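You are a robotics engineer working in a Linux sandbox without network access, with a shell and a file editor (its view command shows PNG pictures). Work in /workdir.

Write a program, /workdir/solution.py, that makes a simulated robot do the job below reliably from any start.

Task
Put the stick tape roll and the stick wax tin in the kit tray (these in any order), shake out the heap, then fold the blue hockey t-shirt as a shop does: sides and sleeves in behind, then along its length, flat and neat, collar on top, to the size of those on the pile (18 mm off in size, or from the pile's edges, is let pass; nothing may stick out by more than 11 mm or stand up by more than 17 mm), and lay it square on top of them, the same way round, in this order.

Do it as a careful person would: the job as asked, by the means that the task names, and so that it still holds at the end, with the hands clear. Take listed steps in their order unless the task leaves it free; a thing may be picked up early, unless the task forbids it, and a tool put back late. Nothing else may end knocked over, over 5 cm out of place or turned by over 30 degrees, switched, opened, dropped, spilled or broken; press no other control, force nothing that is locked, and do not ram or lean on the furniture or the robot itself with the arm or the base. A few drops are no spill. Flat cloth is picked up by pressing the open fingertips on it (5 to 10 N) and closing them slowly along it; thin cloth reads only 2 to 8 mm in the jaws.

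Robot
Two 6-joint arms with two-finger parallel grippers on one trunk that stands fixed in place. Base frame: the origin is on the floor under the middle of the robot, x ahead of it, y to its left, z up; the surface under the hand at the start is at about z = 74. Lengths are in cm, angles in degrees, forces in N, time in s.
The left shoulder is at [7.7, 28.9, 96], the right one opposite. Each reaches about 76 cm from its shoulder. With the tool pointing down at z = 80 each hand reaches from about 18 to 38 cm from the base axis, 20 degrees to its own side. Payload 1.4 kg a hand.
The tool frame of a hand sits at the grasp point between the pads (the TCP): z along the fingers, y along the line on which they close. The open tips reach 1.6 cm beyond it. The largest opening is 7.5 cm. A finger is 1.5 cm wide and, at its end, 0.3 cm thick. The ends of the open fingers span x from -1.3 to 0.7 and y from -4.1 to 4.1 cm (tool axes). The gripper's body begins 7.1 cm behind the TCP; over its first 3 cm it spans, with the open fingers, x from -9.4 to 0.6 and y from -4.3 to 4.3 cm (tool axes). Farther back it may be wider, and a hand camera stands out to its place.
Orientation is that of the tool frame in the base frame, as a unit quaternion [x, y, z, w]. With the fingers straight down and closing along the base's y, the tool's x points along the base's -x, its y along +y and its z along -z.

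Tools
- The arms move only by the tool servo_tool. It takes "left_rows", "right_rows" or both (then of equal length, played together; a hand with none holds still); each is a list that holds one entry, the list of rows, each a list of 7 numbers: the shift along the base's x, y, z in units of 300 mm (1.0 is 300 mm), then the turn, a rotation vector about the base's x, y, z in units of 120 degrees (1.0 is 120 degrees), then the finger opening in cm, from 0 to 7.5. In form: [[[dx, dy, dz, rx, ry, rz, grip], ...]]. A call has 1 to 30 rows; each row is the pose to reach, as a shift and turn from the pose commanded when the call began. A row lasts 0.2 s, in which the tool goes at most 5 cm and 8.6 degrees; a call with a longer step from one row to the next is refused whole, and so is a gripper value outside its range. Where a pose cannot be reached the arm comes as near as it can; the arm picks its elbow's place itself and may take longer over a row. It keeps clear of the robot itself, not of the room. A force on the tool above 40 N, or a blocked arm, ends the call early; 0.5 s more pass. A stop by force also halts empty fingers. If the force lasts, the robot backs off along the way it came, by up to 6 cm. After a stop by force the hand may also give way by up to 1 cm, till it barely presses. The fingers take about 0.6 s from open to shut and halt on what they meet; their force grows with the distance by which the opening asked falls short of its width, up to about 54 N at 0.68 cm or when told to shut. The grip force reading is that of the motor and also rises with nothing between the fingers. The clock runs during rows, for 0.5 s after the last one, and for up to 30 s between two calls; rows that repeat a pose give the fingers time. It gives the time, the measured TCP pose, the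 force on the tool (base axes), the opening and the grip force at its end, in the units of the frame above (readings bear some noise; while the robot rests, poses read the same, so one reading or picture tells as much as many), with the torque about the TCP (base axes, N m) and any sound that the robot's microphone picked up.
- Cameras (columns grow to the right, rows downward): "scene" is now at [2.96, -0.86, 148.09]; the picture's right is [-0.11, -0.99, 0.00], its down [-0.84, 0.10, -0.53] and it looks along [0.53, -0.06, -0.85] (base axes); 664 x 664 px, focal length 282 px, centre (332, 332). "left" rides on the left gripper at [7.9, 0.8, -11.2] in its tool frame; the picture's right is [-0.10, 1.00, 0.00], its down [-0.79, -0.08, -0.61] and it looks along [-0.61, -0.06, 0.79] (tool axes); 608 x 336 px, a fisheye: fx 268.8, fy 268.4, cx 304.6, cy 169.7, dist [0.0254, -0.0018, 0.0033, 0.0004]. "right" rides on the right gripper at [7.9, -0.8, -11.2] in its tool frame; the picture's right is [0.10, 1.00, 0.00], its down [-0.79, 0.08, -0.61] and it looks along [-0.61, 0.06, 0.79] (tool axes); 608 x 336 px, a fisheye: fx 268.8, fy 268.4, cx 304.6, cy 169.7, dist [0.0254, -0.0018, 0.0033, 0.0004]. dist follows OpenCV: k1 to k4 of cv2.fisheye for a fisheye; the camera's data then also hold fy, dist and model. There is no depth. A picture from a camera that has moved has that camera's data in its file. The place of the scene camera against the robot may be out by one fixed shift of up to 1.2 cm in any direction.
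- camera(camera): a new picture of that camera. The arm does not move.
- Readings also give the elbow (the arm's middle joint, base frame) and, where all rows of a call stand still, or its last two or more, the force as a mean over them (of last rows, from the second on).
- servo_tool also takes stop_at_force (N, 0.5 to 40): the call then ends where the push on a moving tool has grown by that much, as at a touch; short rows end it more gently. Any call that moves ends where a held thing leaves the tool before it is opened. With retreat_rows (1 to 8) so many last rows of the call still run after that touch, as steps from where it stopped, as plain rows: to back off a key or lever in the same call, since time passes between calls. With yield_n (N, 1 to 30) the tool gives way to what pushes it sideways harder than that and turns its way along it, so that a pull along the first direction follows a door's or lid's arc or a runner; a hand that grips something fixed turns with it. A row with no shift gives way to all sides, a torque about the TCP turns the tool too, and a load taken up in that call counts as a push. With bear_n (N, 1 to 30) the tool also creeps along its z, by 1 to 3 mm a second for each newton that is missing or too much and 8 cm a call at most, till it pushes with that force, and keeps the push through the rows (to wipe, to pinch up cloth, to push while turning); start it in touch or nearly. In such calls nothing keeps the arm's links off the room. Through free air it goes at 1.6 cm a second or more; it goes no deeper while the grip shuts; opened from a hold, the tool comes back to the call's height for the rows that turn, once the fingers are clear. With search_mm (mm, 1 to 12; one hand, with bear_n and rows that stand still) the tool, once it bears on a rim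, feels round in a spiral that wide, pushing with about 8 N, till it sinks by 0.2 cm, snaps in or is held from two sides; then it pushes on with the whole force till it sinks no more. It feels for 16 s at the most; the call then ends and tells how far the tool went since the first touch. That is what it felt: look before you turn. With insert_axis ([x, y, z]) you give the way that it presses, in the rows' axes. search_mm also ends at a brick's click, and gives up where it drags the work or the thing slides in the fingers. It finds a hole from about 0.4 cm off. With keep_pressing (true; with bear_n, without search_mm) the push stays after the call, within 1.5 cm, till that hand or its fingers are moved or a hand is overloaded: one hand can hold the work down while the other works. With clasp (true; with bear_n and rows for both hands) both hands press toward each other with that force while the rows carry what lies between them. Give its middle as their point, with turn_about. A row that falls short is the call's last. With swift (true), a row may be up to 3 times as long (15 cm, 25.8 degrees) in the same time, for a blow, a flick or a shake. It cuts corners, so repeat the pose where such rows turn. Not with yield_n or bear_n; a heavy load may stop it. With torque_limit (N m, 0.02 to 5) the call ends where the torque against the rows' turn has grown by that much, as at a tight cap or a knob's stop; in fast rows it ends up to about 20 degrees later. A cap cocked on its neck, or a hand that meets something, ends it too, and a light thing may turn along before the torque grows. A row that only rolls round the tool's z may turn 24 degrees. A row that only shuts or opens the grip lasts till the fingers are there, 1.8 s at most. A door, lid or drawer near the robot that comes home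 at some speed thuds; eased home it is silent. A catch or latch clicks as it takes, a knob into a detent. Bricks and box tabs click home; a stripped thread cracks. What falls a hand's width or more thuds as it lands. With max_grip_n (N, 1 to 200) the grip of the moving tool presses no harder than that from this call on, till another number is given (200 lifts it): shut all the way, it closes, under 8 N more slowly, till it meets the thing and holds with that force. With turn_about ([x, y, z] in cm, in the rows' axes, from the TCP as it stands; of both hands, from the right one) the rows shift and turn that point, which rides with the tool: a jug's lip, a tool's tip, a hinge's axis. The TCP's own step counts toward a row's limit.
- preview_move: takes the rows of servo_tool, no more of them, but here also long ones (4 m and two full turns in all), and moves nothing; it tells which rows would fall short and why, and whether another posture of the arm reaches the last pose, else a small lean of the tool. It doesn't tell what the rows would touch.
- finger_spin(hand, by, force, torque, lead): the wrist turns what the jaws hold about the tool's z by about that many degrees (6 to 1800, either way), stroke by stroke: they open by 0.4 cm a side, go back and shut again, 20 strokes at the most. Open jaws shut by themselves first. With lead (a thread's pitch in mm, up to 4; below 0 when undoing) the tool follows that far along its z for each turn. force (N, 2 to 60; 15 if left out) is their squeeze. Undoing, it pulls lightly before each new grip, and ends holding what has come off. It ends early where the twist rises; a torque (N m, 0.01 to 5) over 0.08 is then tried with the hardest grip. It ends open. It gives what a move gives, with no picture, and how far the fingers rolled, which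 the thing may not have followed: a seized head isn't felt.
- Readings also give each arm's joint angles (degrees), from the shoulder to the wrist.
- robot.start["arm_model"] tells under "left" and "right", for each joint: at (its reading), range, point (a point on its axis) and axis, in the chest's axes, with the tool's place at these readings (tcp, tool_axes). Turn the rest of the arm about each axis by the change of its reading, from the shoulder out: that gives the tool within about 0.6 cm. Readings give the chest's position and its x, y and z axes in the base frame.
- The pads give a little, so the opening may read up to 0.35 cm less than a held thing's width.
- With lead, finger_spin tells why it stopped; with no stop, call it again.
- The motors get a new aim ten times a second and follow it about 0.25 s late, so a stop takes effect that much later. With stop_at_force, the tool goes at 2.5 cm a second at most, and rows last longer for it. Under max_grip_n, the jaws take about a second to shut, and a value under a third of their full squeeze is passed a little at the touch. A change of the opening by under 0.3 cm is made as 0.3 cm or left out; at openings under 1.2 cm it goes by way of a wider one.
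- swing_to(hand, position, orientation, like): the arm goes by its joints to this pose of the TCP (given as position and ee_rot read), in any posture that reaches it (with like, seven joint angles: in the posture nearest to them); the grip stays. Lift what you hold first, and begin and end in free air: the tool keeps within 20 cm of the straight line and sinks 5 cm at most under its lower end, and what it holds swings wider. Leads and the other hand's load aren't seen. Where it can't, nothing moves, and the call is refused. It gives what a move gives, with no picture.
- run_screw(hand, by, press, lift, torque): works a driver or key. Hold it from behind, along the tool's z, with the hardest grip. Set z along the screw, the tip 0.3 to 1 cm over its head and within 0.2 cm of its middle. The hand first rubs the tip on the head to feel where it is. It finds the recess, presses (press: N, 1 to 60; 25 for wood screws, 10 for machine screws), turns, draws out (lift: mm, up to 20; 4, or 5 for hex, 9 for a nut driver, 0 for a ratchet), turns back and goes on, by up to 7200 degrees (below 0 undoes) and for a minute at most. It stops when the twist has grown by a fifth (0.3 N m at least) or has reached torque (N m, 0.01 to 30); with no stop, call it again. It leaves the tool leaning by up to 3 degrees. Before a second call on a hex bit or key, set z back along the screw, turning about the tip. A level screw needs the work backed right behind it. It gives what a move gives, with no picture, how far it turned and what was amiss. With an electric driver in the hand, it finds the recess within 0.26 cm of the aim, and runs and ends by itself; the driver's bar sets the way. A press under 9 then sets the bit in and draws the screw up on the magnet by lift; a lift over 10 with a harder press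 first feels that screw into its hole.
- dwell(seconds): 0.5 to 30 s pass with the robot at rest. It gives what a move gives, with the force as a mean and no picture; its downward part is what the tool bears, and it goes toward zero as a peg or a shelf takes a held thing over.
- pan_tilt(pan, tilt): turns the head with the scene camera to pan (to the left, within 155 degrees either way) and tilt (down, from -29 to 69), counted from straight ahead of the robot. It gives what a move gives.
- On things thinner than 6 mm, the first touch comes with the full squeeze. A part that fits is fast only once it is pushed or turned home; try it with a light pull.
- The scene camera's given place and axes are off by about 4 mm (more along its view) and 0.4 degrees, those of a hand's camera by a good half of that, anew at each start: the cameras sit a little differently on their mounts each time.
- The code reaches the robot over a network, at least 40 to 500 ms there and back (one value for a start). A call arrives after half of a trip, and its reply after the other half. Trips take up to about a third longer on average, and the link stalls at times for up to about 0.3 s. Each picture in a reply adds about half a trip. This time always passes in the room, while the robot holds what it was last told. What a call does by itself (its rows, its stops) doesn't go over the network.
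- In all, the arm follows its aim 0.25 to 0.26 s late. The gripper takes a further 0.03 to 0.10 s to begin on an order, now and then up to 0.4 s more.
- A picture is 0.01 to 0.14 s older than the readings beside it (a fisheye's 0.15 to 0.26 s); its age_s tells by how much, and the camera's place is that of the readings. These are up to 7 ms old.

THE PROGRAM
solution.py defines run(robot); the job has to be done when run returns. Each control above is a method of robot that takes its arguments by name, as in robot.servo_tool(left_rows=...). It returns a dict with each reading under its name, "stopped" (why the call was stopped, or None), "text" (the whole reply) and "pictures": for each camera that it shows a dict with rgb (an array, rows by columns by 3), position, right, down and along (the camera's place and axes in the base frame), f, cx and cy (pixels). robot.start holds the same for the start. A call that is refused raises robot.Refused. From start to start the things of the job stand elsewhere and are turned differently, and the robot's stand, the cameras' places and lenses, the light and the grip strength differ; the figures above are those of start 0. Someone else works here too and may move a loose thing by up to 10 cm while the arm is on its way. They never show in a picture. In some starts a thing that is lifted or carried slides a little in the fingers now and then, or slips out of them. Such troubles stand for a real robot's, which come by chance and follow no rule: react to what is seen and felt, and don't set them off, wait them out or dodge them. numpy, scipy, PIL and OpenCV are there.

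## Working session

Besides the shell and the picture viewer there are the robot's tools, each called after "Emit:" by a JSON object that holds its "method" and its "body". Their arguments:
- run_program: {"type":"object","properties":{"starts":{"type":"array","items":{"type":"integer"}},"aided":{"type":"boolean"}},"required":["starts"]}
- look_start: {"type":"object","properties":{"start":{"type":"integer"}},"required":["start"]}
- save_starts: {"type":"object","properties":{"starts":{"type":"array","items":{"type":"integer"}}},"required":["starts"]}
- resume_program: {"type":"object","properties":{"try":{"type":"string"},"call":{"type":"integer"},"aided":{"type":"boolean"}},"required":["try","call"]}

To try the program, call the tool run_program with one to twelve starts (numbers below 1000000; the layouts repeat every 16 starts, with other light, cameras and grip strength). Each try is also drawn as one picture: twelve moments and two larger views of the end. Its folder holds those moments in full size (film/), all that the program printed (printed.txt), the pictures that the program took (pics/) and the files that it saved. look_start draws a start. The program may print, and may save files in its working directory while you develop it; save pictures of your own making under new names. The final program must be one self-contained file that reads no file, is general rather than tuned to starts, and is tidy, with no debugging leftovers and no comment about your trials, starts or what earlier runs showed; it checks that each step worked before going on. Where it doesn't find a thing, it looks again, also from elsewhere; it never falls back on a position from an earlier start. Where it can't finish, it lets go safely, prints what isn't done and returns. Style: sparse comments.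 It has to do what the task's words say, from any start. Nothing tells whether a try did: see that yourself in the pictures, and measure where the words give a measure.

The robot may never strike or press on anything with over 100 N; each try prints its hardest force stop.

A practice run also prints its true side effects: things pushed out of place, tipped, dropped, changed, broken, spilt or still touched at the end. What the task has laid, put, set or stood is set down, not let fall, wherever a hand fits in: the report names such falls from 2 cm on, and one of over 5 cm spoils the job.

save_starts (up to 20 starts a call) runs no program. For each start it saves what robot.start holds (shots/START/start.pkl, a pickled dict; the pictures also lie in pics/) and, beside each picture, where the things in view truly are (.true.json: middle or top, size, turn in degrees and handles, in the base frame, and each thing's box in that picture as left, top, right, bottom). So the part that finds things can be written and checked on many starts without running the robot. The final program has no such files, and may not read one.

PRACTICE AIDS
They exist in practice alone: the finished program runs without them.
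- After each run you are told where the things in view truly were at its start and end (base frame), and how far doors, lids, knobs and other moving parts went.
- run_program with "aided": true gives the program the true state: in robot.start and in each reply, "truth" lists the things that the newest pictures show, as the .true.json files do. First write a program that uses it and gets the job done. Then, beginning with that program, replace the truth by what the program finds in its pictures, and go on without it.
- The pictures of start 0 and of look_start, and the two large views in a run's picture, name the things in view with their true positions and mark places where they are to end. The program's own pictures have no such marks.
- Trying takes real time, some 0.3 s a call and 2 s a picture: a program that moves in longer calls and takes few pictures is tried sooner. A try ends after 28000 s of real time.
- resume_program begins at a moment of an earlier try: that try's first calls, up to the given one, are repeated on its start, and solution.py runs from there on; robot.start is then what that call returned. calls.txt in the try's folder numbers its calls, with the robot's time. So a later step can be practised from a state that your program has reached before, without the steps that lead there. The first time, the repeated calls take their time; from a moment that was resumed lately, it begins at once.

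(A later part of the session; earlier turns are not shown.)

```bash
cd /workdir; cat dev/moves.py; cat dev/things.py
```

```text
# ---------------------------------------------------------------- handling cloth

HOVER = 2.8
PITCHES = (0, 6, -6, 12, -12, 18, -18, 24, 29, 33, 37, 40, 43)


def can_stand(A, hand, p, R, spare=0.0):
    """Whether the fingertips can come down at p, and spare cm farther out."""
    at = xyz(p + A.offset[hand], TABLE) - TIP * R[:, 2]
    camera = at + R @ CAMERA
    if A.tray and camera[2] < TABLE + 7 and distance_to_box(A.tray, TRAY, camera) < 3.5:
        return False
    return all(margin(hand, at + d, R) >= 2.5 for d in (xyz(spare * dirv(radial(hand, at)), 0), HOVER * UP - [1.4, 0, 0]))


def stance(A, hand, points, yaw, slack=40):
    """Cost and tool axes for the fingertips to stand level at the points, closing across the line of yaw or nearly."""
    points, found = np.reshape(points, (-1, 2)), [(math.inf, None)]
    for off in range(-slack, slack + 1, 10):
        for facing in (yaw + off, yaw + off + 180):
            turned = abs(wrap(facing - radial(hand, points.mean(0))))
            for pitch, spare in ((pitch, spare) for spare in (2.0, 0.7) for pitch in PITCHES if turned < 112):
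                R = tool(facing, pitch)
                if all(can_stand(A, hand, p, R, spare) for p in points):
                    gap = min(gap_between(**{**A.cmd, hand: (xyz(p + A.offset[hand], TABLE) - TIP * R[:, 2], R)}) for p in points)
                    cost = abs(off) * min(1, 45 / slack) ** 2 + 0.8 * abs(pitch) + 0.1 * turned - 15 * spare + 20 * max(3 - gap, 0)
                    found.append((cost, R))
                    break
    return min(found, key=lambda f: f[0])


def pitch_of(R):
    return math.degrees(math.asin(R[:2, 2] @ dirv(yaw_of(R))))


def sight(A, hand, p, mask, height, trust):
    """Learns how far from the scene camera's places the hand finds the cloth, trusting the distance in part."""
    shift, misfit = shift_of_outline(A.close_up(hand), mask, p, A.offset[hand], height + A.floor[hand])
    facing = dirv(yaw_of(A.cmd[hand][1]))
    log('  outline', hand, 'at', p, 'was', A.offset[hand], 'now', shift, 'misfit', misfit, 'pitch', pitch_of(A.cmd[hand][1]), 'yaw', heading(facing))  # DEV
    found = misfit < 0.9 and norm(shift) < 6
    if found:
        A.offset[hand] = shift + facing * (facing @ (A.offset[hand] - shift)) * (1 - trust)
    return found


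def touch(A, hand, p, R, opening, mask=None, thick=0.3, force=6, tilt=0):
    """Sets the open fingertips on the cloth at p, the hand's camera correcting the place. Returns where they are."""
    if R is None:
        raise Trouble('the cloth is out of reach')
    over = xyz(p + A.offset[hand], TABLE + thick + HOVER) - TIP * R[:, 2]
    if norm(over - A.cmd[hand][0]) < 6:
        A.move(hand, over, R, opening, n=2)
    else:
        A.travel({hand: (over, R, opening)}, clear=TABLE + 10 + 2 * thick)
    if mask is not None and not sight(A, hand, p, mask, thick, np.interp(pitch_of(R), (10, 40), (1, 0.35))) and thick < 0.5:
        raise Trouble('the t-shirt is not where it was')
    steeper = (tool(yaw_of(R), pitch) for pitch in np.arange(pitch_of(R), 47, 2))
    R = rot(xyz(dirv(yaw_of(R)), 0), tilt) @ next((R2 for R2 in steeper if can_stand(A, hand, p, R2, 1.2)), R)
    aim = xyz(p + A.offset[hand] - 1.8 * R[:2, 2], TABLE + A.floor[hand] + 0.6)
    low = A.tip(hand) + aim - A.felt_tip(hand) - TIP * R[:, 2]
    before = A.last[hand + '_ft_force'][2]
    for again in (False, True):
        rows = A.line(hand, A.cmd[hand][0] + (2.0 + thick) * UP) if again else []
        A.play({hand: rows + [(low + lift * UP, R, opening) for lift in (1.2 + thick, 0.6, 0)]})
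        for _ in range(3):
            A.play({hand: [A.now(hand)] * 4}, bear_n=force)
            if A.last[hand + '_ft_force'][2] - before > 0.4 * force:
                break
        A.floor[hand] = float(np.clip(A.felt_tip(hand)[2] - TABLE - 0.2, -0.3, 1.2))
        if mask is None or thick > 1.3 or not sight(A, hand, p, mask, thick, 0.8):
            return p
        miss = p + A.offset[hand] - A.felt_tip(hand)[:2]
        state(A, hand, 'touch'); log('    miss', miss, 'along, across', Frame((0, 0), yaw_of(R)).local(miss))  # DEV
        if again or norm(miss) < 0.9:
            return p - miss
        low = low + xyz(miss, 0)


def holds(A, hand):
    return A.grip[hand] == 0 and 0.03 < A.width(hand) < 2.5


def pinch(A, hand, p, yaw, inward, mask, opening=2.8, thick=0.3, least=0.15, **leeway):
    """Pinches the cloth at p; after a miss, farther in, wider and tilted. Returns the point that the inner finger took."""
    usual = A.offset[hand]
    for force, tilt, enough in ((6, 0, least), (8, 5, least), (8, -5, least / 2), (10, 0, 0)):
        R = stance(A, hand, p, yaw, **leeway)[1]
        taken = touch(A, hand, p, R, opening, mask, thick, force, tilt)
        at, R = A.cmd[hand]
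        openings = [*np.arange(opening - 0.6, 1.25, -0.6), 0, 0]
        A.play({hand: [(at + 0.02 * (-1) ** i * UP, R, g) for i, g in enumerate(openings)]}, bear_n=force)
        state(A, hand, 'shut')  # DEV
        at = A.cmd[hand][0]
        for lift in (0.0, 0.5, 1.0):
            if A.width(hand) > 0.03 and (A.last[hand + '_grasp_force'] < 30 or A.width(hand) > 1.5):
                A.move(hand, at + lift * UP, grip=0, n=3)
                state(A, hand, 'wait')  # DEV
        state(A, hand, 'closed' if holds(A, hand) and A.width(hand) >= enough else f'MISS{tilt}')  # DEV
        if holds(A, hand) and A.width(hand) >= enough:
            A.offset[hand] = (A.offset[hand] + usual) / 2
            return taken + R[:2, 1] * np.sign(R[:2, 1] @ inward) * opening / 2
        A.move(hand, grip=opening)
        p, opening = p + inward, min(opening + 0.4, 7.5)
    raise Trouble('the cloth does not come up in the fingers')


def make_way(A, hand, shift=(0, 0)):
    """Raises what the hand holds a little and leans the wrist out of the other arm's way."""
    p, R = A.cmd[hand]
    A.move(hand, *giving_way(hand, p + xyz(shift, 2.0), tool(yaw_of(R)), 28), n=3)


def check_hold(A, hands):
    if not all(holds(A, h) for h in hands):
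        raise Trouble('the cloth has slipped from the fingers')


def carry(A, paths, step=3.5, **options):
    for _ in range(3):
        whole = A.glide(paths, step, **options)
        check_hold(A, paths)
        if whole or max(norm(A.felt_tip(h) - points[-1]) for h, (points, _) in paths.items()) < 3.5:
            return
        if 'force' in str(A.last['stopped']):
            break
        paths = {h: ([p for p in points if norm(p - points[-1]) <= norm(A.tip(h) - points[-1])], R) for h, (points, R) in paths.items()}
    raise Trouble('the move with the cloth was cut short')


def nudge(A, shifts, step=1.5):
    carry(A, {h: ([A.tip(h) + shift], A.cmd[h][1]) for h, shift in shifts.items()}, step)


def to_height(A, hand, height):
    return UP * (TABLE + A.floor[hand] + height - A.felt_tip(hand)[2])


def let_go(A, onward, opening=2.5):
    """Opens, strokes on along the given shifts to uncurl the cloth's end, and lifts."""
    rows = {}
    for h, shift in onward.items():
        tip, R = A.tip(h), A.cmd[h][1]
        way = [tip + xyz(shift, 0) * k + UP * z for k, z in ((0.5, 0.1), (1, 0.4), (1.2, 3), (1.2, 7))]
        rows[h] = [(*A.cmd[h], opening)] + [(*tip_pose(h, p, R, 1.0), opening) for p in way]
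    A.play(kept_apart(rows) if len(rows) == 2 else rows)


def set_down(A, hands, height=3.0):
    if hands:
        A.glide({h: ([A.tip(h) + UP * min(to_height(A, h, height)[2], -0.1)], A.cmd[h][1]) for h in hands})
        let_go(A, {h: (0, 0) for h in hands}, 4.0)


def slide(A, start, end):
    """Presses on the folded cloth at start and draws it over the table."""
    options = {h: stance(A, h, [start, *through([start, end], n=3)], heading(end - start), 30) for h in SIDE}
    hand = min(options, key=lambda h: options[h][0])
    touch(A, hand, start, options[hand][1], 7.0, force=4)
    at, R = A.cmd[hand]
    A.play({hand: [(at + xyz(p - start, 0), R, 7.0) for p in through([start, end + 1.5 * unit(end - start)], 1.8)]}, bear_n=4)
    state(A, hand, 'slid'); log('    wanted', end + A.offset[hand])  # DEV
    A.play({hand: [(*tip_pose(hand, A.tip(hand) + z * UP, A.cmd[hand][1], 1.0), 7.0) for z in (2, 6)]})


# ---------------------------------------------------------------- tape roll and wax tin

GRASP_Z = TABLE + 2.3
HEAD = (-18, 55)


def on_table(A, spare=0.0):
    return (GRID[..., 0] > A.edge - spare) & (GRID[..., 1] < A.end + spare - 1)


def overhang(A):
    return np.abs(GRID[..., 0] - A.edge + 3) < 3


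def look_for(A, find):
    """find(view) in the usual view, then with the arms farther off, then with the head turned."""
    A.park()
    found = find(A.scene())
    if found is None:
        A.park(angle=85)
        for pan, tilt in (HEAD, (15, 50), (-45, 50), (0, 69), (-15, 35)):
            A.robot.pan_tilt(pan=pan, tilt=tilt)
            found = find(A.scene())
            if found is not None:
                break
        A.robot.pan_tilt(pan=HEAD[0], tilt=HEAD[1])
    return found


def choose_slot(tray, hand, taken):
    """A place in the tray, in its own axes, that leaves room for the other thing."""
    slots = np.array([(a, b) for a in np.arange(-4, 4.1, 0.5) for b in np.arange(-1.6, 1.7, 0.8)])
    far = stretch_to(hand, tray(*slots.T))
    cost = 0.4 * np.maximum(far - 61, 0) ** 2 + np.abs(slots[:, 1]) + 1.5 * np.maximum(np.abs(slots[:, 0]) - 3.5, 0)
    others = slots if taken is None else tray.local(taken)[None]
    total = cost[:, None] + (cost if taken is None else 0) + 2.0 * np.maximum(7.2 - norm(slots[:, None] - others), 0) ** 2
    i, j = np.unravel_index(total.argmin(), total.shape)
    return slots[j if taken is None and far[j] > far[i] else i]


def holding_point(p, R, z):
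    return xyz(p - 0.6 * R[:2, 2] + 0.3 * R[:2, 0], z)


def plan_carry(hand, p, target, obstacles):
    """Cost and tool axes for taking a round thing at p and for setting it down, still level, at target."""
    room, options = outside_by(obstacles), []
    for pitch in range(0, 46, 5):
        puts = [(tip, tool(radial(hand, target), pitch + tip)) for tip in (0, 5, 10, 15) if pitch + tip <= 50]
        puts = [(tip, R) for tip, R in puts if min(margin(hand, holding_point(target, R, GRASP_Z + h), R) for h in (0.5, 5)) >= 3]
        for off in range(-75, 76, 15) if puts else ():
            take = tool(radial(hand, p) + off, pitch)
            at = holding_point(p, take, GRASP_Z)
            if min(margin(hand, at + h * UP, take) for h in (0, 6)) >= 3:
                *fingers, camera = sample(room, to_cell([p + 4.2 * take[:2, 1], p - 4.2 * take[:2, 1], (at + take @ CAMERA)[:2]]), 9)
                cost = (0.1 * pitch + 0.6 * puts[0][0] + 0.03 * abs(off) + 4 * sum(max(2.0 - f, 0) for f in fingers)
                        + 0.15 * max(pitch - 25, 0) * max(4.0 - max(camera, 0), 0))
                options.append((cost, take, puts[0][1]))
    return min(options, key=lambda o: o[0], default=None)


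def come_down(A, hand, name, p, find, grasp, R, opening):
    """Steers the open fingers by the hand's camera, in which find(view) tells p anew, to the place grasp(p)."""
    A.travel({hand: (grasp(p + A.offset[hand]) + 5.5 * UP, R, opening)}, clear=TABLE + 14)
    for look in range(4):
        A.last = A.robot.dwell(seconds=0.5)
        seen = find(A.close_up(hand))
        if seen is None or norm(seen - p) > 3.5:
            raise Trouble(f'the {name} is not where it was')
        miss = grasp(seen) + 3.0 * UP - A.pos(hand)
        log('  seen', seen - p, 'miss', miss)  # DEV
        if look and abs(miss @ R[:, 1]) < 0.4 and norm(miss) < 1.0:
            break
        A.move(hand, A.cmd[hand][0] + miss, n=3)
    A.offset[hand] = seen - p
    A.move(hand, A.cmd[hand][0] + miss - 3.0 * UP, n=4, stop_at_force=14)
    if A.pos(hand)[2] > grasp(seen)[2] + 1.2:
        raise Trouble(f'a finger came down on the {name}')


def take_round(A, hand, name, p, take):
    near = on_table(A, 0.5) & (norm(GRID - p) < 18)
    come_down(A, hand, name, p, lambda view: find_round(view, name, near), lambda p: holding_point(p, take, GRASP_Z), take, 7.5)
    A.move(hand, grip=0, max_grip_n=36)
    state(A, hand, 'gripped')  # DEV
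    if abs(A.width(hand) - ROUND[name][1]) > 0.8:
        raise Trouble(f'the {name} is not in the fingers')


def put_round(A, hand, name, slot, take, put):
    size, level = ROUND[name][1], A.pos(hand)[2]
    for _ in range(3):
        over = holding_point(A.tray(*slot) + A.offset[hand], put, level + 5.5)
        A.travel({hand: (over, leaned(hand, over, put), 0)}, clear=level + 5.5)
        seen = find_tray(A.scene(), on_table(A), A.tray)
        log('  tray', A.tray.o, A.tray.yaw, seen and (seen.o, seen.yaw))  # DEV
        if seen is not None and norm(seen(*slot) - A.tray(*slot)) < 1.5:
            break
        A.tray = look_for(A, lambda view: find_tray(view, on_table(A))) or A.tray
        slot = slot if norm(A.tray(*slot) - over[:2]) < norm(A.tray(*-slot) - over[:2]) else -slot
        put = rot(UP, radial(hand, A.tray(*slot)) - yaw_of(put)) @ put
    rest = level + 0.5 + 2.5 * abs(take[2, 2] - put[2, 2])
    for share in (1, 0.4):
        if abs(A.width(hand) - size) > 1.0:
            raise Trouble(f'the {name} slipped out')
        low = holding_point(A.tray(*slot * share) + A.offset[hand], put, rest) + A.cmd[hand][0] - A.pos(hand)
        put = leaned(hand, low + 4.5 * UP, put, 1.0)
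        A.move(hand, low + 4.5 * UP, put, n=2)
        A.move(hand, low, n=5, stop_at_force=10)
        state(A, hand, 'put')  # DEV
        if A.pos(hand)[2] < rest + 1.2:
            break
        A.move(hand, xyz(A.cmd[hand][0], rest + 4.5), n=2)
    else:
        raise Trouble(f'the {name} does not go down in the tray')
    A.move(hand, grip=min(size + 1.0, 7.5), max_grip_n=200)
    over = A.cmd[hand][0] + 8 * UP - 2 * xyz(put[:, 2], 0)
    A.move(hand, over, leaned(hand, over, put), n=4)


def clutter(A, view):
    return (view.plan('blue') | view.plan('teal', ROUND_TOP) | view.plan('dark', ROUND_TOP - 1)) & on_table(A)


def tray_grips(T):
    """Places on the tray's walls, each with the heading of its wall."""
    for turn in (0, 90, 180, 270):
        W, (length, width) = Frame(T.o, T.yaw + turn), TRAY[::-1] if turn % 180 else TRAY
        yield from (Frame(W(3.5 - length / 2, s * (width / 2 - 0.3)), W.yaw) for s in (1, -1))


def slide_tray(A, goals):
    """Takes the tray by a wall and slides it to the handiest of the goals."""
    T, hand, options = A.tray, 'left', []
    room = outside_by(clutter(A, A.scene()) & (distance_to_box(T, TRAY, GRID) > 0.5))

    def grasp(p, R):
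        return xyz(p, TABLE + 1.7) - TIP * R[:, 2]

    for G in (Frame(goal.o, T.yaw + wrap(goal.yaw + k - T.yaw)) for goal in goals for k in (0, 180)):
        swept = [box_corners(Frame(T.o + (G.o - T.o) * t, T.yaw + (G.yaw - T.yaw) * t), TRAY, [0]) for t in np.linspace(0.1, 1, 10)]
        bump = beyond(2.0, sample(room, to_cell(np.concatenate(swept)), 9).min())
        for ends in zip(tray_grips(T), tray_grips(G)):
            off = [abs(wrap(W.yaw - radial(hand, W.o))) for W in ends]
            for pitch in range(0, 50, 3) if max(off) < 80 else ():
                poses = [(grasp(W.o + A.offset[hand], tool(W.yaw, pitch)), tool(W.yaw, pitch)) for W in ends]
                if all(margin(hand, p + d, R) >= 2.5 for p, R in poses for d in ((1, 0, 0), 5.5 * UP)):
                    options.append((pitch + 0.2 * sum(off) + 0.1 * abs(G.yaw - T.yaw) + 15 * bump, pitch, G, *ends))
                    break
    if not options:
        raise Trouble('the tray is out of reach')
    _, pitch, G, start, end = min(options, key=lambda o: o[0])
    log('TRAY', T.o, T.yaw, 'to', G.o, G.yaw, 'grip', start.o, start.yaw, end.o, end.yaw, 'pitch', pitch, 'cost', _)  # DEV

    def find(view):
        seen = find_tray(view, on_table(A, 2), T)
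        return seen and Frame(seen.o, T.yaw + wrap(seen.yaw - T.yaw, 180))(*T.local(start.o))

    R = tool(start.yaw, pitch)
    come_down(A, hand, 'tray', start.o, find, lambda p: grasp(p, R), R, 4.0)
    A.tray_home = A.tray_home or T
    A.move(hand, grip=0, n=2)
    state(A, hand, 'wall')  # DEV
    if 0.03 < A.width(hand) < 1.5:
        at, rows = A.cmd[hand][0], []
        for t in through([[0], [1]], 2 / max(norm(G.o - T.o), 4))[:, 0]:
            W, axes = Frame(T.o + (G.o - T.o) * t, T.yaw + (G.yaw - T.yaw) * t), rot(UP, (G.yaw - T.yaw) * t) @ R
            rows.append((at + grasp(W(*T.local(start.o)), axes) - grasp(start.o, R), axes, 0))
        A.play({hand: rows})
        state(A, hand, 'slid')  # DEV
    A.move(hand, grip=3.0)
    over = A.cmd[hand][0] + 7 * UP
    A.move(hand, over, leaned(hand, over, A.cmd[hand][1]), n=3)


def bring_tray(A, goals):
    """Tells whether the tray is seen at one of the goals in the end."""
    for attempt in range(5):
        A.tray = look_for(A, lambda view: find_tray(view, on_table(A)))
        log('tray at', A.tray and (A.tray.o, A.tray.yaw), [t for t in getattr(A, 'truth', None) or [] if 'tray' in t['name']])  # DEV
        if A.tray and any(norm(A.tray.o - G.o) < 2.8 and abs(wrap(A.tray.yaw - G.yaw, 180)) < 15 for G in goals):
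            return True
        try:
            if A.tray and attempt < 4:
                slide_tray(A, goals)
        except Trouble as trouble:
            print('Trying again:', trouble)
            log('TROUBLE', trouble)  # DEV
    return False


def in_the_way(tray):
    return tray is not None and box_corners(tray, TRAY, [0])[:, 1].min() < 24


def clear_tray(A):
    """Slides the tray to the left, to be put back at the end. Tells whether it did."""
    places = [Frame((x, min(29 + half, A.end - 2 - half)), yaw) for x in (62, 66) for yaw, half in ((0, TRAY[1] / 2), (90, TRAY[0] / 2))]
    return in_the_way(A.tray) and bring_tray(A, [G for G in places if not in_the_way(Frame(G.o - [0, 2], G.yaw))])


def stow(A, name, p, taken):
    view = A.scene()
    obstacles = (clutter(A, view) | view.plan('yellow', TABLE + 2)) & (norm(GRID - p) > ROUND[name][1] / 2 + 1.2)
    options = []
    for hand in SIDE:
        slot = choose_slot(A.tray, hand, taken)
        plan = plan_carry(hand, p, A.tray(*slot), obstacles)
        options += [(*plan, hand, slot)] if plan else []
    if (not options or stretch_to('left', A.tray.o) > 59.5) and clear_tray(A):
        return
    if not options:
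        raise Trouble(f'no arm reaches both the {name} and the tray')
    _, take, put, hand, slot = min(options, key=lambda o: o[0])
    log(name, hand, p, slot, 'take', take[:, 2], 'put', put[:, 2])  # DEV
    try:
        take_round(A, hand, name, p, take)
        put_round(A, hand, name, slot, take, put)
    except Trouble:
        if A.grip[hand] == 0:
            if A.width(hand) > 2:
                A.travel({hand: (holding_point(p + A.offset[hand], take, GRASP_Z + 1.5), take, 0)}, clear=GRASP_Z + 5.5)
                A.move(hand, xyz(A.cmd[hand][0], GRASP_Z), n=3, stop_at_force=10)
            A.move(hand, grip=7.5, max_grip_n=200)
        raise


def stow_both(A):
    """Returns the names of the things that are not seen in the tray."""
    for attempt in range(10):
        A.tray = look_for(A, lambda view: find_tray(view, on_table(A)))
        places = {name: look_for(A, lambda view: find_round(view, name, on_table(A, -0.5))) for name in ROUND}
        places = {name: p for name, p in places.items() if p is not None and A.tray}
        inside = {name: p for name, p in places.items() if distance_to_box(A.tray, np.subtract(TRAY, ROUND[name][1]), p) < 0.5}
        left = [name for name in places if name not in inside]
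        log('things', A.tray and A.tray.o, places)  # DEV
        if len(inside) == len(ROUND) or attempt == 9 or (attempt > 1 and not left):
            return [name for name in ROUND if name not in inside]
        try:
            if left:
                name = left[attempt % len(left)]
                stow(A, name, places[name], next(iter(inside.values()), None))
        except Trouble as trouble:
            print('Trying again:', trouble)
            log('TROUBLE', trouble)  # DEV
```

```bash
cd /workdir; cat dev/heap.py
```

```text
# ---------------------------------------------------------------- shaking out

MIDLINE = -2.0
DIAGONAL = 55.0


def shake(A, hands):
    A.play({h: [(A.cmd[h][0] - 9 * k * UP, A.cmd[h][1], 0) for k in (1, 1, 0, 0, 1, 1, 0, 0, 0, 0)] for h in hands}, swift=True)
    check_hold(A, hands)


def rising(start, top):
    return [xyz((start + top) / 2, 0.25 * start[2] + 0.75 * top[2]), top]


def draw_out(A, hand, height=14):
    """Lifts the t-shirt in one hand, shakes it, and trails it over the table toward that hand's own side."""
    top = np.array([max(A.edge + 12, 37), -17 * SIDE[hand], TABLE + 60])
    end = top + (-1, SIDE[hand] * (50 - 0.5 * (height - 14)), height - 60)
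    A.park(OTHER[hand])
    carry(A, {hand: (rising(A.tip(hand), top), tool(radial(hand, top)))}, 4.5)
    shake(A, [hand])
    carry(A, {hand: (rising(top, end), tool(radial(hand, end)))}, 4.0)


def take_corner(A, hand, mask, corner, opening=3.4, thick=0.6):
    inward = inward_at(mask, corner)
    return pinch(A, hand, corner + (1.0 + 0.4 * opening) * inward, heading(inward), inward, mask, opening, thick, slack=90)


def reaches(A, hand, mask, corner):
    p = corner + 2.4 * inward_at(mask, corner)
    return p[0] > A.edge + 1 and not crowding((A.tray, A.pile), p, 3) and stance(A, hand, p, radial(hand, p), 30)[1] is not None


def take_tail(A, hand):
    """The end that the other hand has trailed is the corner of the t-shirt farthest from its hold."""
    mask, hold = A.scene().cloth(), A.felt_tip(OTHER[hand])[:2]
    corners = sorted(corners_of(mask), key=lambda p: -norm(p - hold))
    tail = next((p for p in corners[:3] if norm(p - hold) > 15 and reaches(A, hand, mask, p)), None)
    facts(A, 'streak'); log('  tail', hand, tail, np.array(corners[:3]).ravel())  # DEV
    if tail is None:
        raise Trouble('no corner has come out')
    take_corner(A, hand, mask, tail)


def abreast(span, way):
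    """Paths for hands that stay span apart. way: (x, height)."""
    return {h: ([np.array([x, MIDLINE + s * span / 2, TABLE + z]) for x, z in way], tool(0)) for h, s in SIDE.items()}


def stretch(A, height, least, most):
    """Raises the t-shirt between the hands, draws it taut and shakes it. Returns the hands' distance."""
    least = min(least, norm(A.felt_tip('left') - A.felt_tip('right')) - 1)
    carry(A, {h: (rising(A.tip(h), p), R) for h, ((p,), R) in abreast(least, [(50, height)]).items()}, 4.0)
    A.glide(abreast(most, [(50, height)]), 1.0, stop_at_force=9)
    span = float(norm(A.felt_tip('left') - A.felt_tip('right')))
    log('TAUT', span, bool(A.last['stopped']), A.width('left'), A.width('right'))  # DEV
    carry(A, abreast(span - 4, [(50, height)]))
    shake(A, SIDE)
    facts(A, 'taut', True)  # DEV
    return span


def take_far_corners(A, mask):
    """Works from corner to corner till the hands hold two that are far apart. Returns their distance."""
    centre = GRID[mask].mean(0)
    rim = sorted([*corners_of(mask), *to_base(max(contours(mask), key=len)[::20, 0])], key=lambda p: -norm(p - centre))
    hand, p = next(((h, p) for p in rim for h in sorted(SIDE, key=lambda h: stretch_to(h, p)) if reaches(A, h, mask, p)), (None, None))
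    if hand is None:
        raise Trouble('the t-shirt is out of reach')
    take_corner(A, hand, mask, p, 4.5, 1.5)
    draw_out(A, hand)
    take_tail(A, OTHER[hand])
    set_down(A, [hand], 6)
    return walk_corners(A, OTHER[hand])


def walk_corners(A, hand):
    for enough in (51.5, 51.5, 50, 47):
        draw_out(A, hand, 22)
        take_tail(A, OTHER[hand])
        span = stretch(A, 44, 44, 62)
        if span > enough:
            return span
        A.move(hand, grip=4.0, n=3)
        hand = OTHER[hand]
    raise Trouble('the t-shirt does not hang open')


def take_apex(A, mask, hand):
    """The hand lets go of its corner and takes the one that lies farthest off."""
    def apex(mask):
        middle = (A.felt_tip('left') + A.felt_tip('right'))[1] / 2
        return max(corners_of(mask), key=lambda p: p[0] - 0.3 * abs(p[1] - middle))

    p = apex(mask)
    shift = next((d for d in range(0, 22, 2) if stretch_to(hand, p + [-0.25 * d, SIDE[hand] * d]) < 62), 22)
    log('  apex', p, hand, 'shift', shift)  # DEV
    if shift:
        nudge(A, {h: np.array([max(-0.25 * shift, 23 - A.tip(h)[0]), SIDE[hand] * shift, 0]) for h in SIDE}, 3.0)
        mask = A.scene().cloth()
        p = apex(mask)
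        facts(A, 'shifted'); log('  apex', p)  # DEV
    set_down(A, [hand])
    take_corner(A, hand, mask, p, 3.0, 0.4)


def hang_by_the_sleeves(A, span):
    """Laid down by a sleeve and the opposite hem corner, the t-shirt shows its other sleeve, and which side is up.

    Returns the hands' distance once they hold both sleeves, with the print facing away from the robot."""
    x = max(A.edge + 1.5, 27)
    for _ in range(6):
        carry(A, abreast(span - 2, [(72, 42), (70, 34), (x + 6, 8), (x, 3.5)]), 4.0)
        view = A.scene()
        mask = view.cloth()
        diagonal, printed = span > DIAGONAL, print_area(view, mask) > 8
        facts(A, 'across'); log('ACROSS', span, 'print', print_area(view, mask))  # DEV
        apex = max(corners_of(mask), key=lambda p: p[0])
        near = min(SIDE, key=lambda h: norm(A.felt_tip(h)[:2] - apex))
        hand = OTHER[near] if diagonal and printed else near
        take_apex(A, mask, hand)
        if diagonal and not printed:
            span = stretch(A, 44, 44, 62)
            if span > DIAGONAL:
                continue
            if span > 48:
                return span
        A.move(OTHER[hand], grip=4.0, n=3)
        span = walk_corners(A, hand)
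    raise Trouble('the sleeves do not come out')


def lay_by_the_sleeves(A, span):
    """Hangs the body over the table's edge, lays the shoulders out, and draws the t-shirt onto the table on its print."""
    x = max(A.edge - 3.5, 22)
    for attempt in range(OPT.get('lays', 2)):
        if attempt:
            stretch(A, 44, 44, 62)
        slack, up, back, low = OPT['ways'][attempt % len(OPT['ways'])]
        goal = max(A.edge - 1.0, 24) + 37.5
        carry(A, abreast(span - slack, [(x + 2, 44), (x, 38), (x + 1, 27), (x + 12, 19), (x + 23, up)]), 4.0)
        facts(A, 'yoke', True)  # DEV
        carry(A, abreast(span - slack, [(x + 23 - 0.6 * back, 0.45 * up), (x + 23 - back, low)]), 2.5)
        facts(A, 'yoke2', True)  # DEV
        carry(A, abreast(span - slack, [(goal, low)]), 2.5)
        view = A.scene()
        mask = view.cloth(0.4)
        F, misfit = fit_shirt(mask, 0, 0, grown(view.plan('seen'), -3) & ~overhang(A))
        COUNT['laid'] = 1; facts(A, 'laid'); log('LAID', F.o, F.yaw, 'misfit', misfit, 'print', print_area(view, mask), 'tips', A.felt_tip('left'), A.felt_tip('right'))  # DEV
        if attempt + 1 < OPT.get('least', 0): continue  # DEV
        if misfit < OPT.get('limit', 0.8) and print_area(view, mask) < 6:
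            nudge(A, {h: np.array([np.clip(goal - 37.5 - F.o[0], 0, 4), 0, 0]) + to_height(A, h, 1.5) for h in SIDE})
            let_go(A, {h: (0.7, 2.2 * s) for h, s in SIDE.items()})
            return True
    return False


def shake_out(A, view, mask, _):
    if clear_tray(A):
        return None
    if OPT.get('relay') and not COUNT.get('laid'):  # DEV
        F = fit_shirt(mask)[0]  # DEV
        for h, s in SIDE.items(): take_corner(A, h, mask, F(38.3, s * 27), 3.0, 0.4)  # DEV
        A.edge += OPT.get('more', 0)  # DEV
        if lay_by_the_sleeves(A, stretch(A, 44, 44, 62)): return None  # DEV
        raise Trouble('no lay')  # DEV
    span = take_far_corners(A, mask)
    for _ in range(2):
        if lay_by_the_sleeves(A, hang_by_the_sleeves(A, span)):
            return None
        A.move('right', grip=4.0, n=3)
        span = walk_corners(A, 'left')
    raise Trouble('the t-shirt does not lie open')


def recover(A):
    """Gets whatever the hands still hold back onto the table."""
    holding = [h for h in SIDE if holds(A, h)]
    empty = [h for h in SIDE if h not in holding]
    if any(A.felt_tip(h)[2] > TABLE + 15 or A.felt_tip(h)[0] < A.edge for h in holding):
        empty, holding = empty + holding[1:], holding[:1]
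        A.play({h: [(*A.cmd[h], 4.0)] * 2 for h in empty})
        try:
            draw_out(A, holding[0])
        except Trouble:
            pass
    set_down(A, holding)
    A.play({h: [(*A.cmd[h], 4.0)] for h in SIDE})
```

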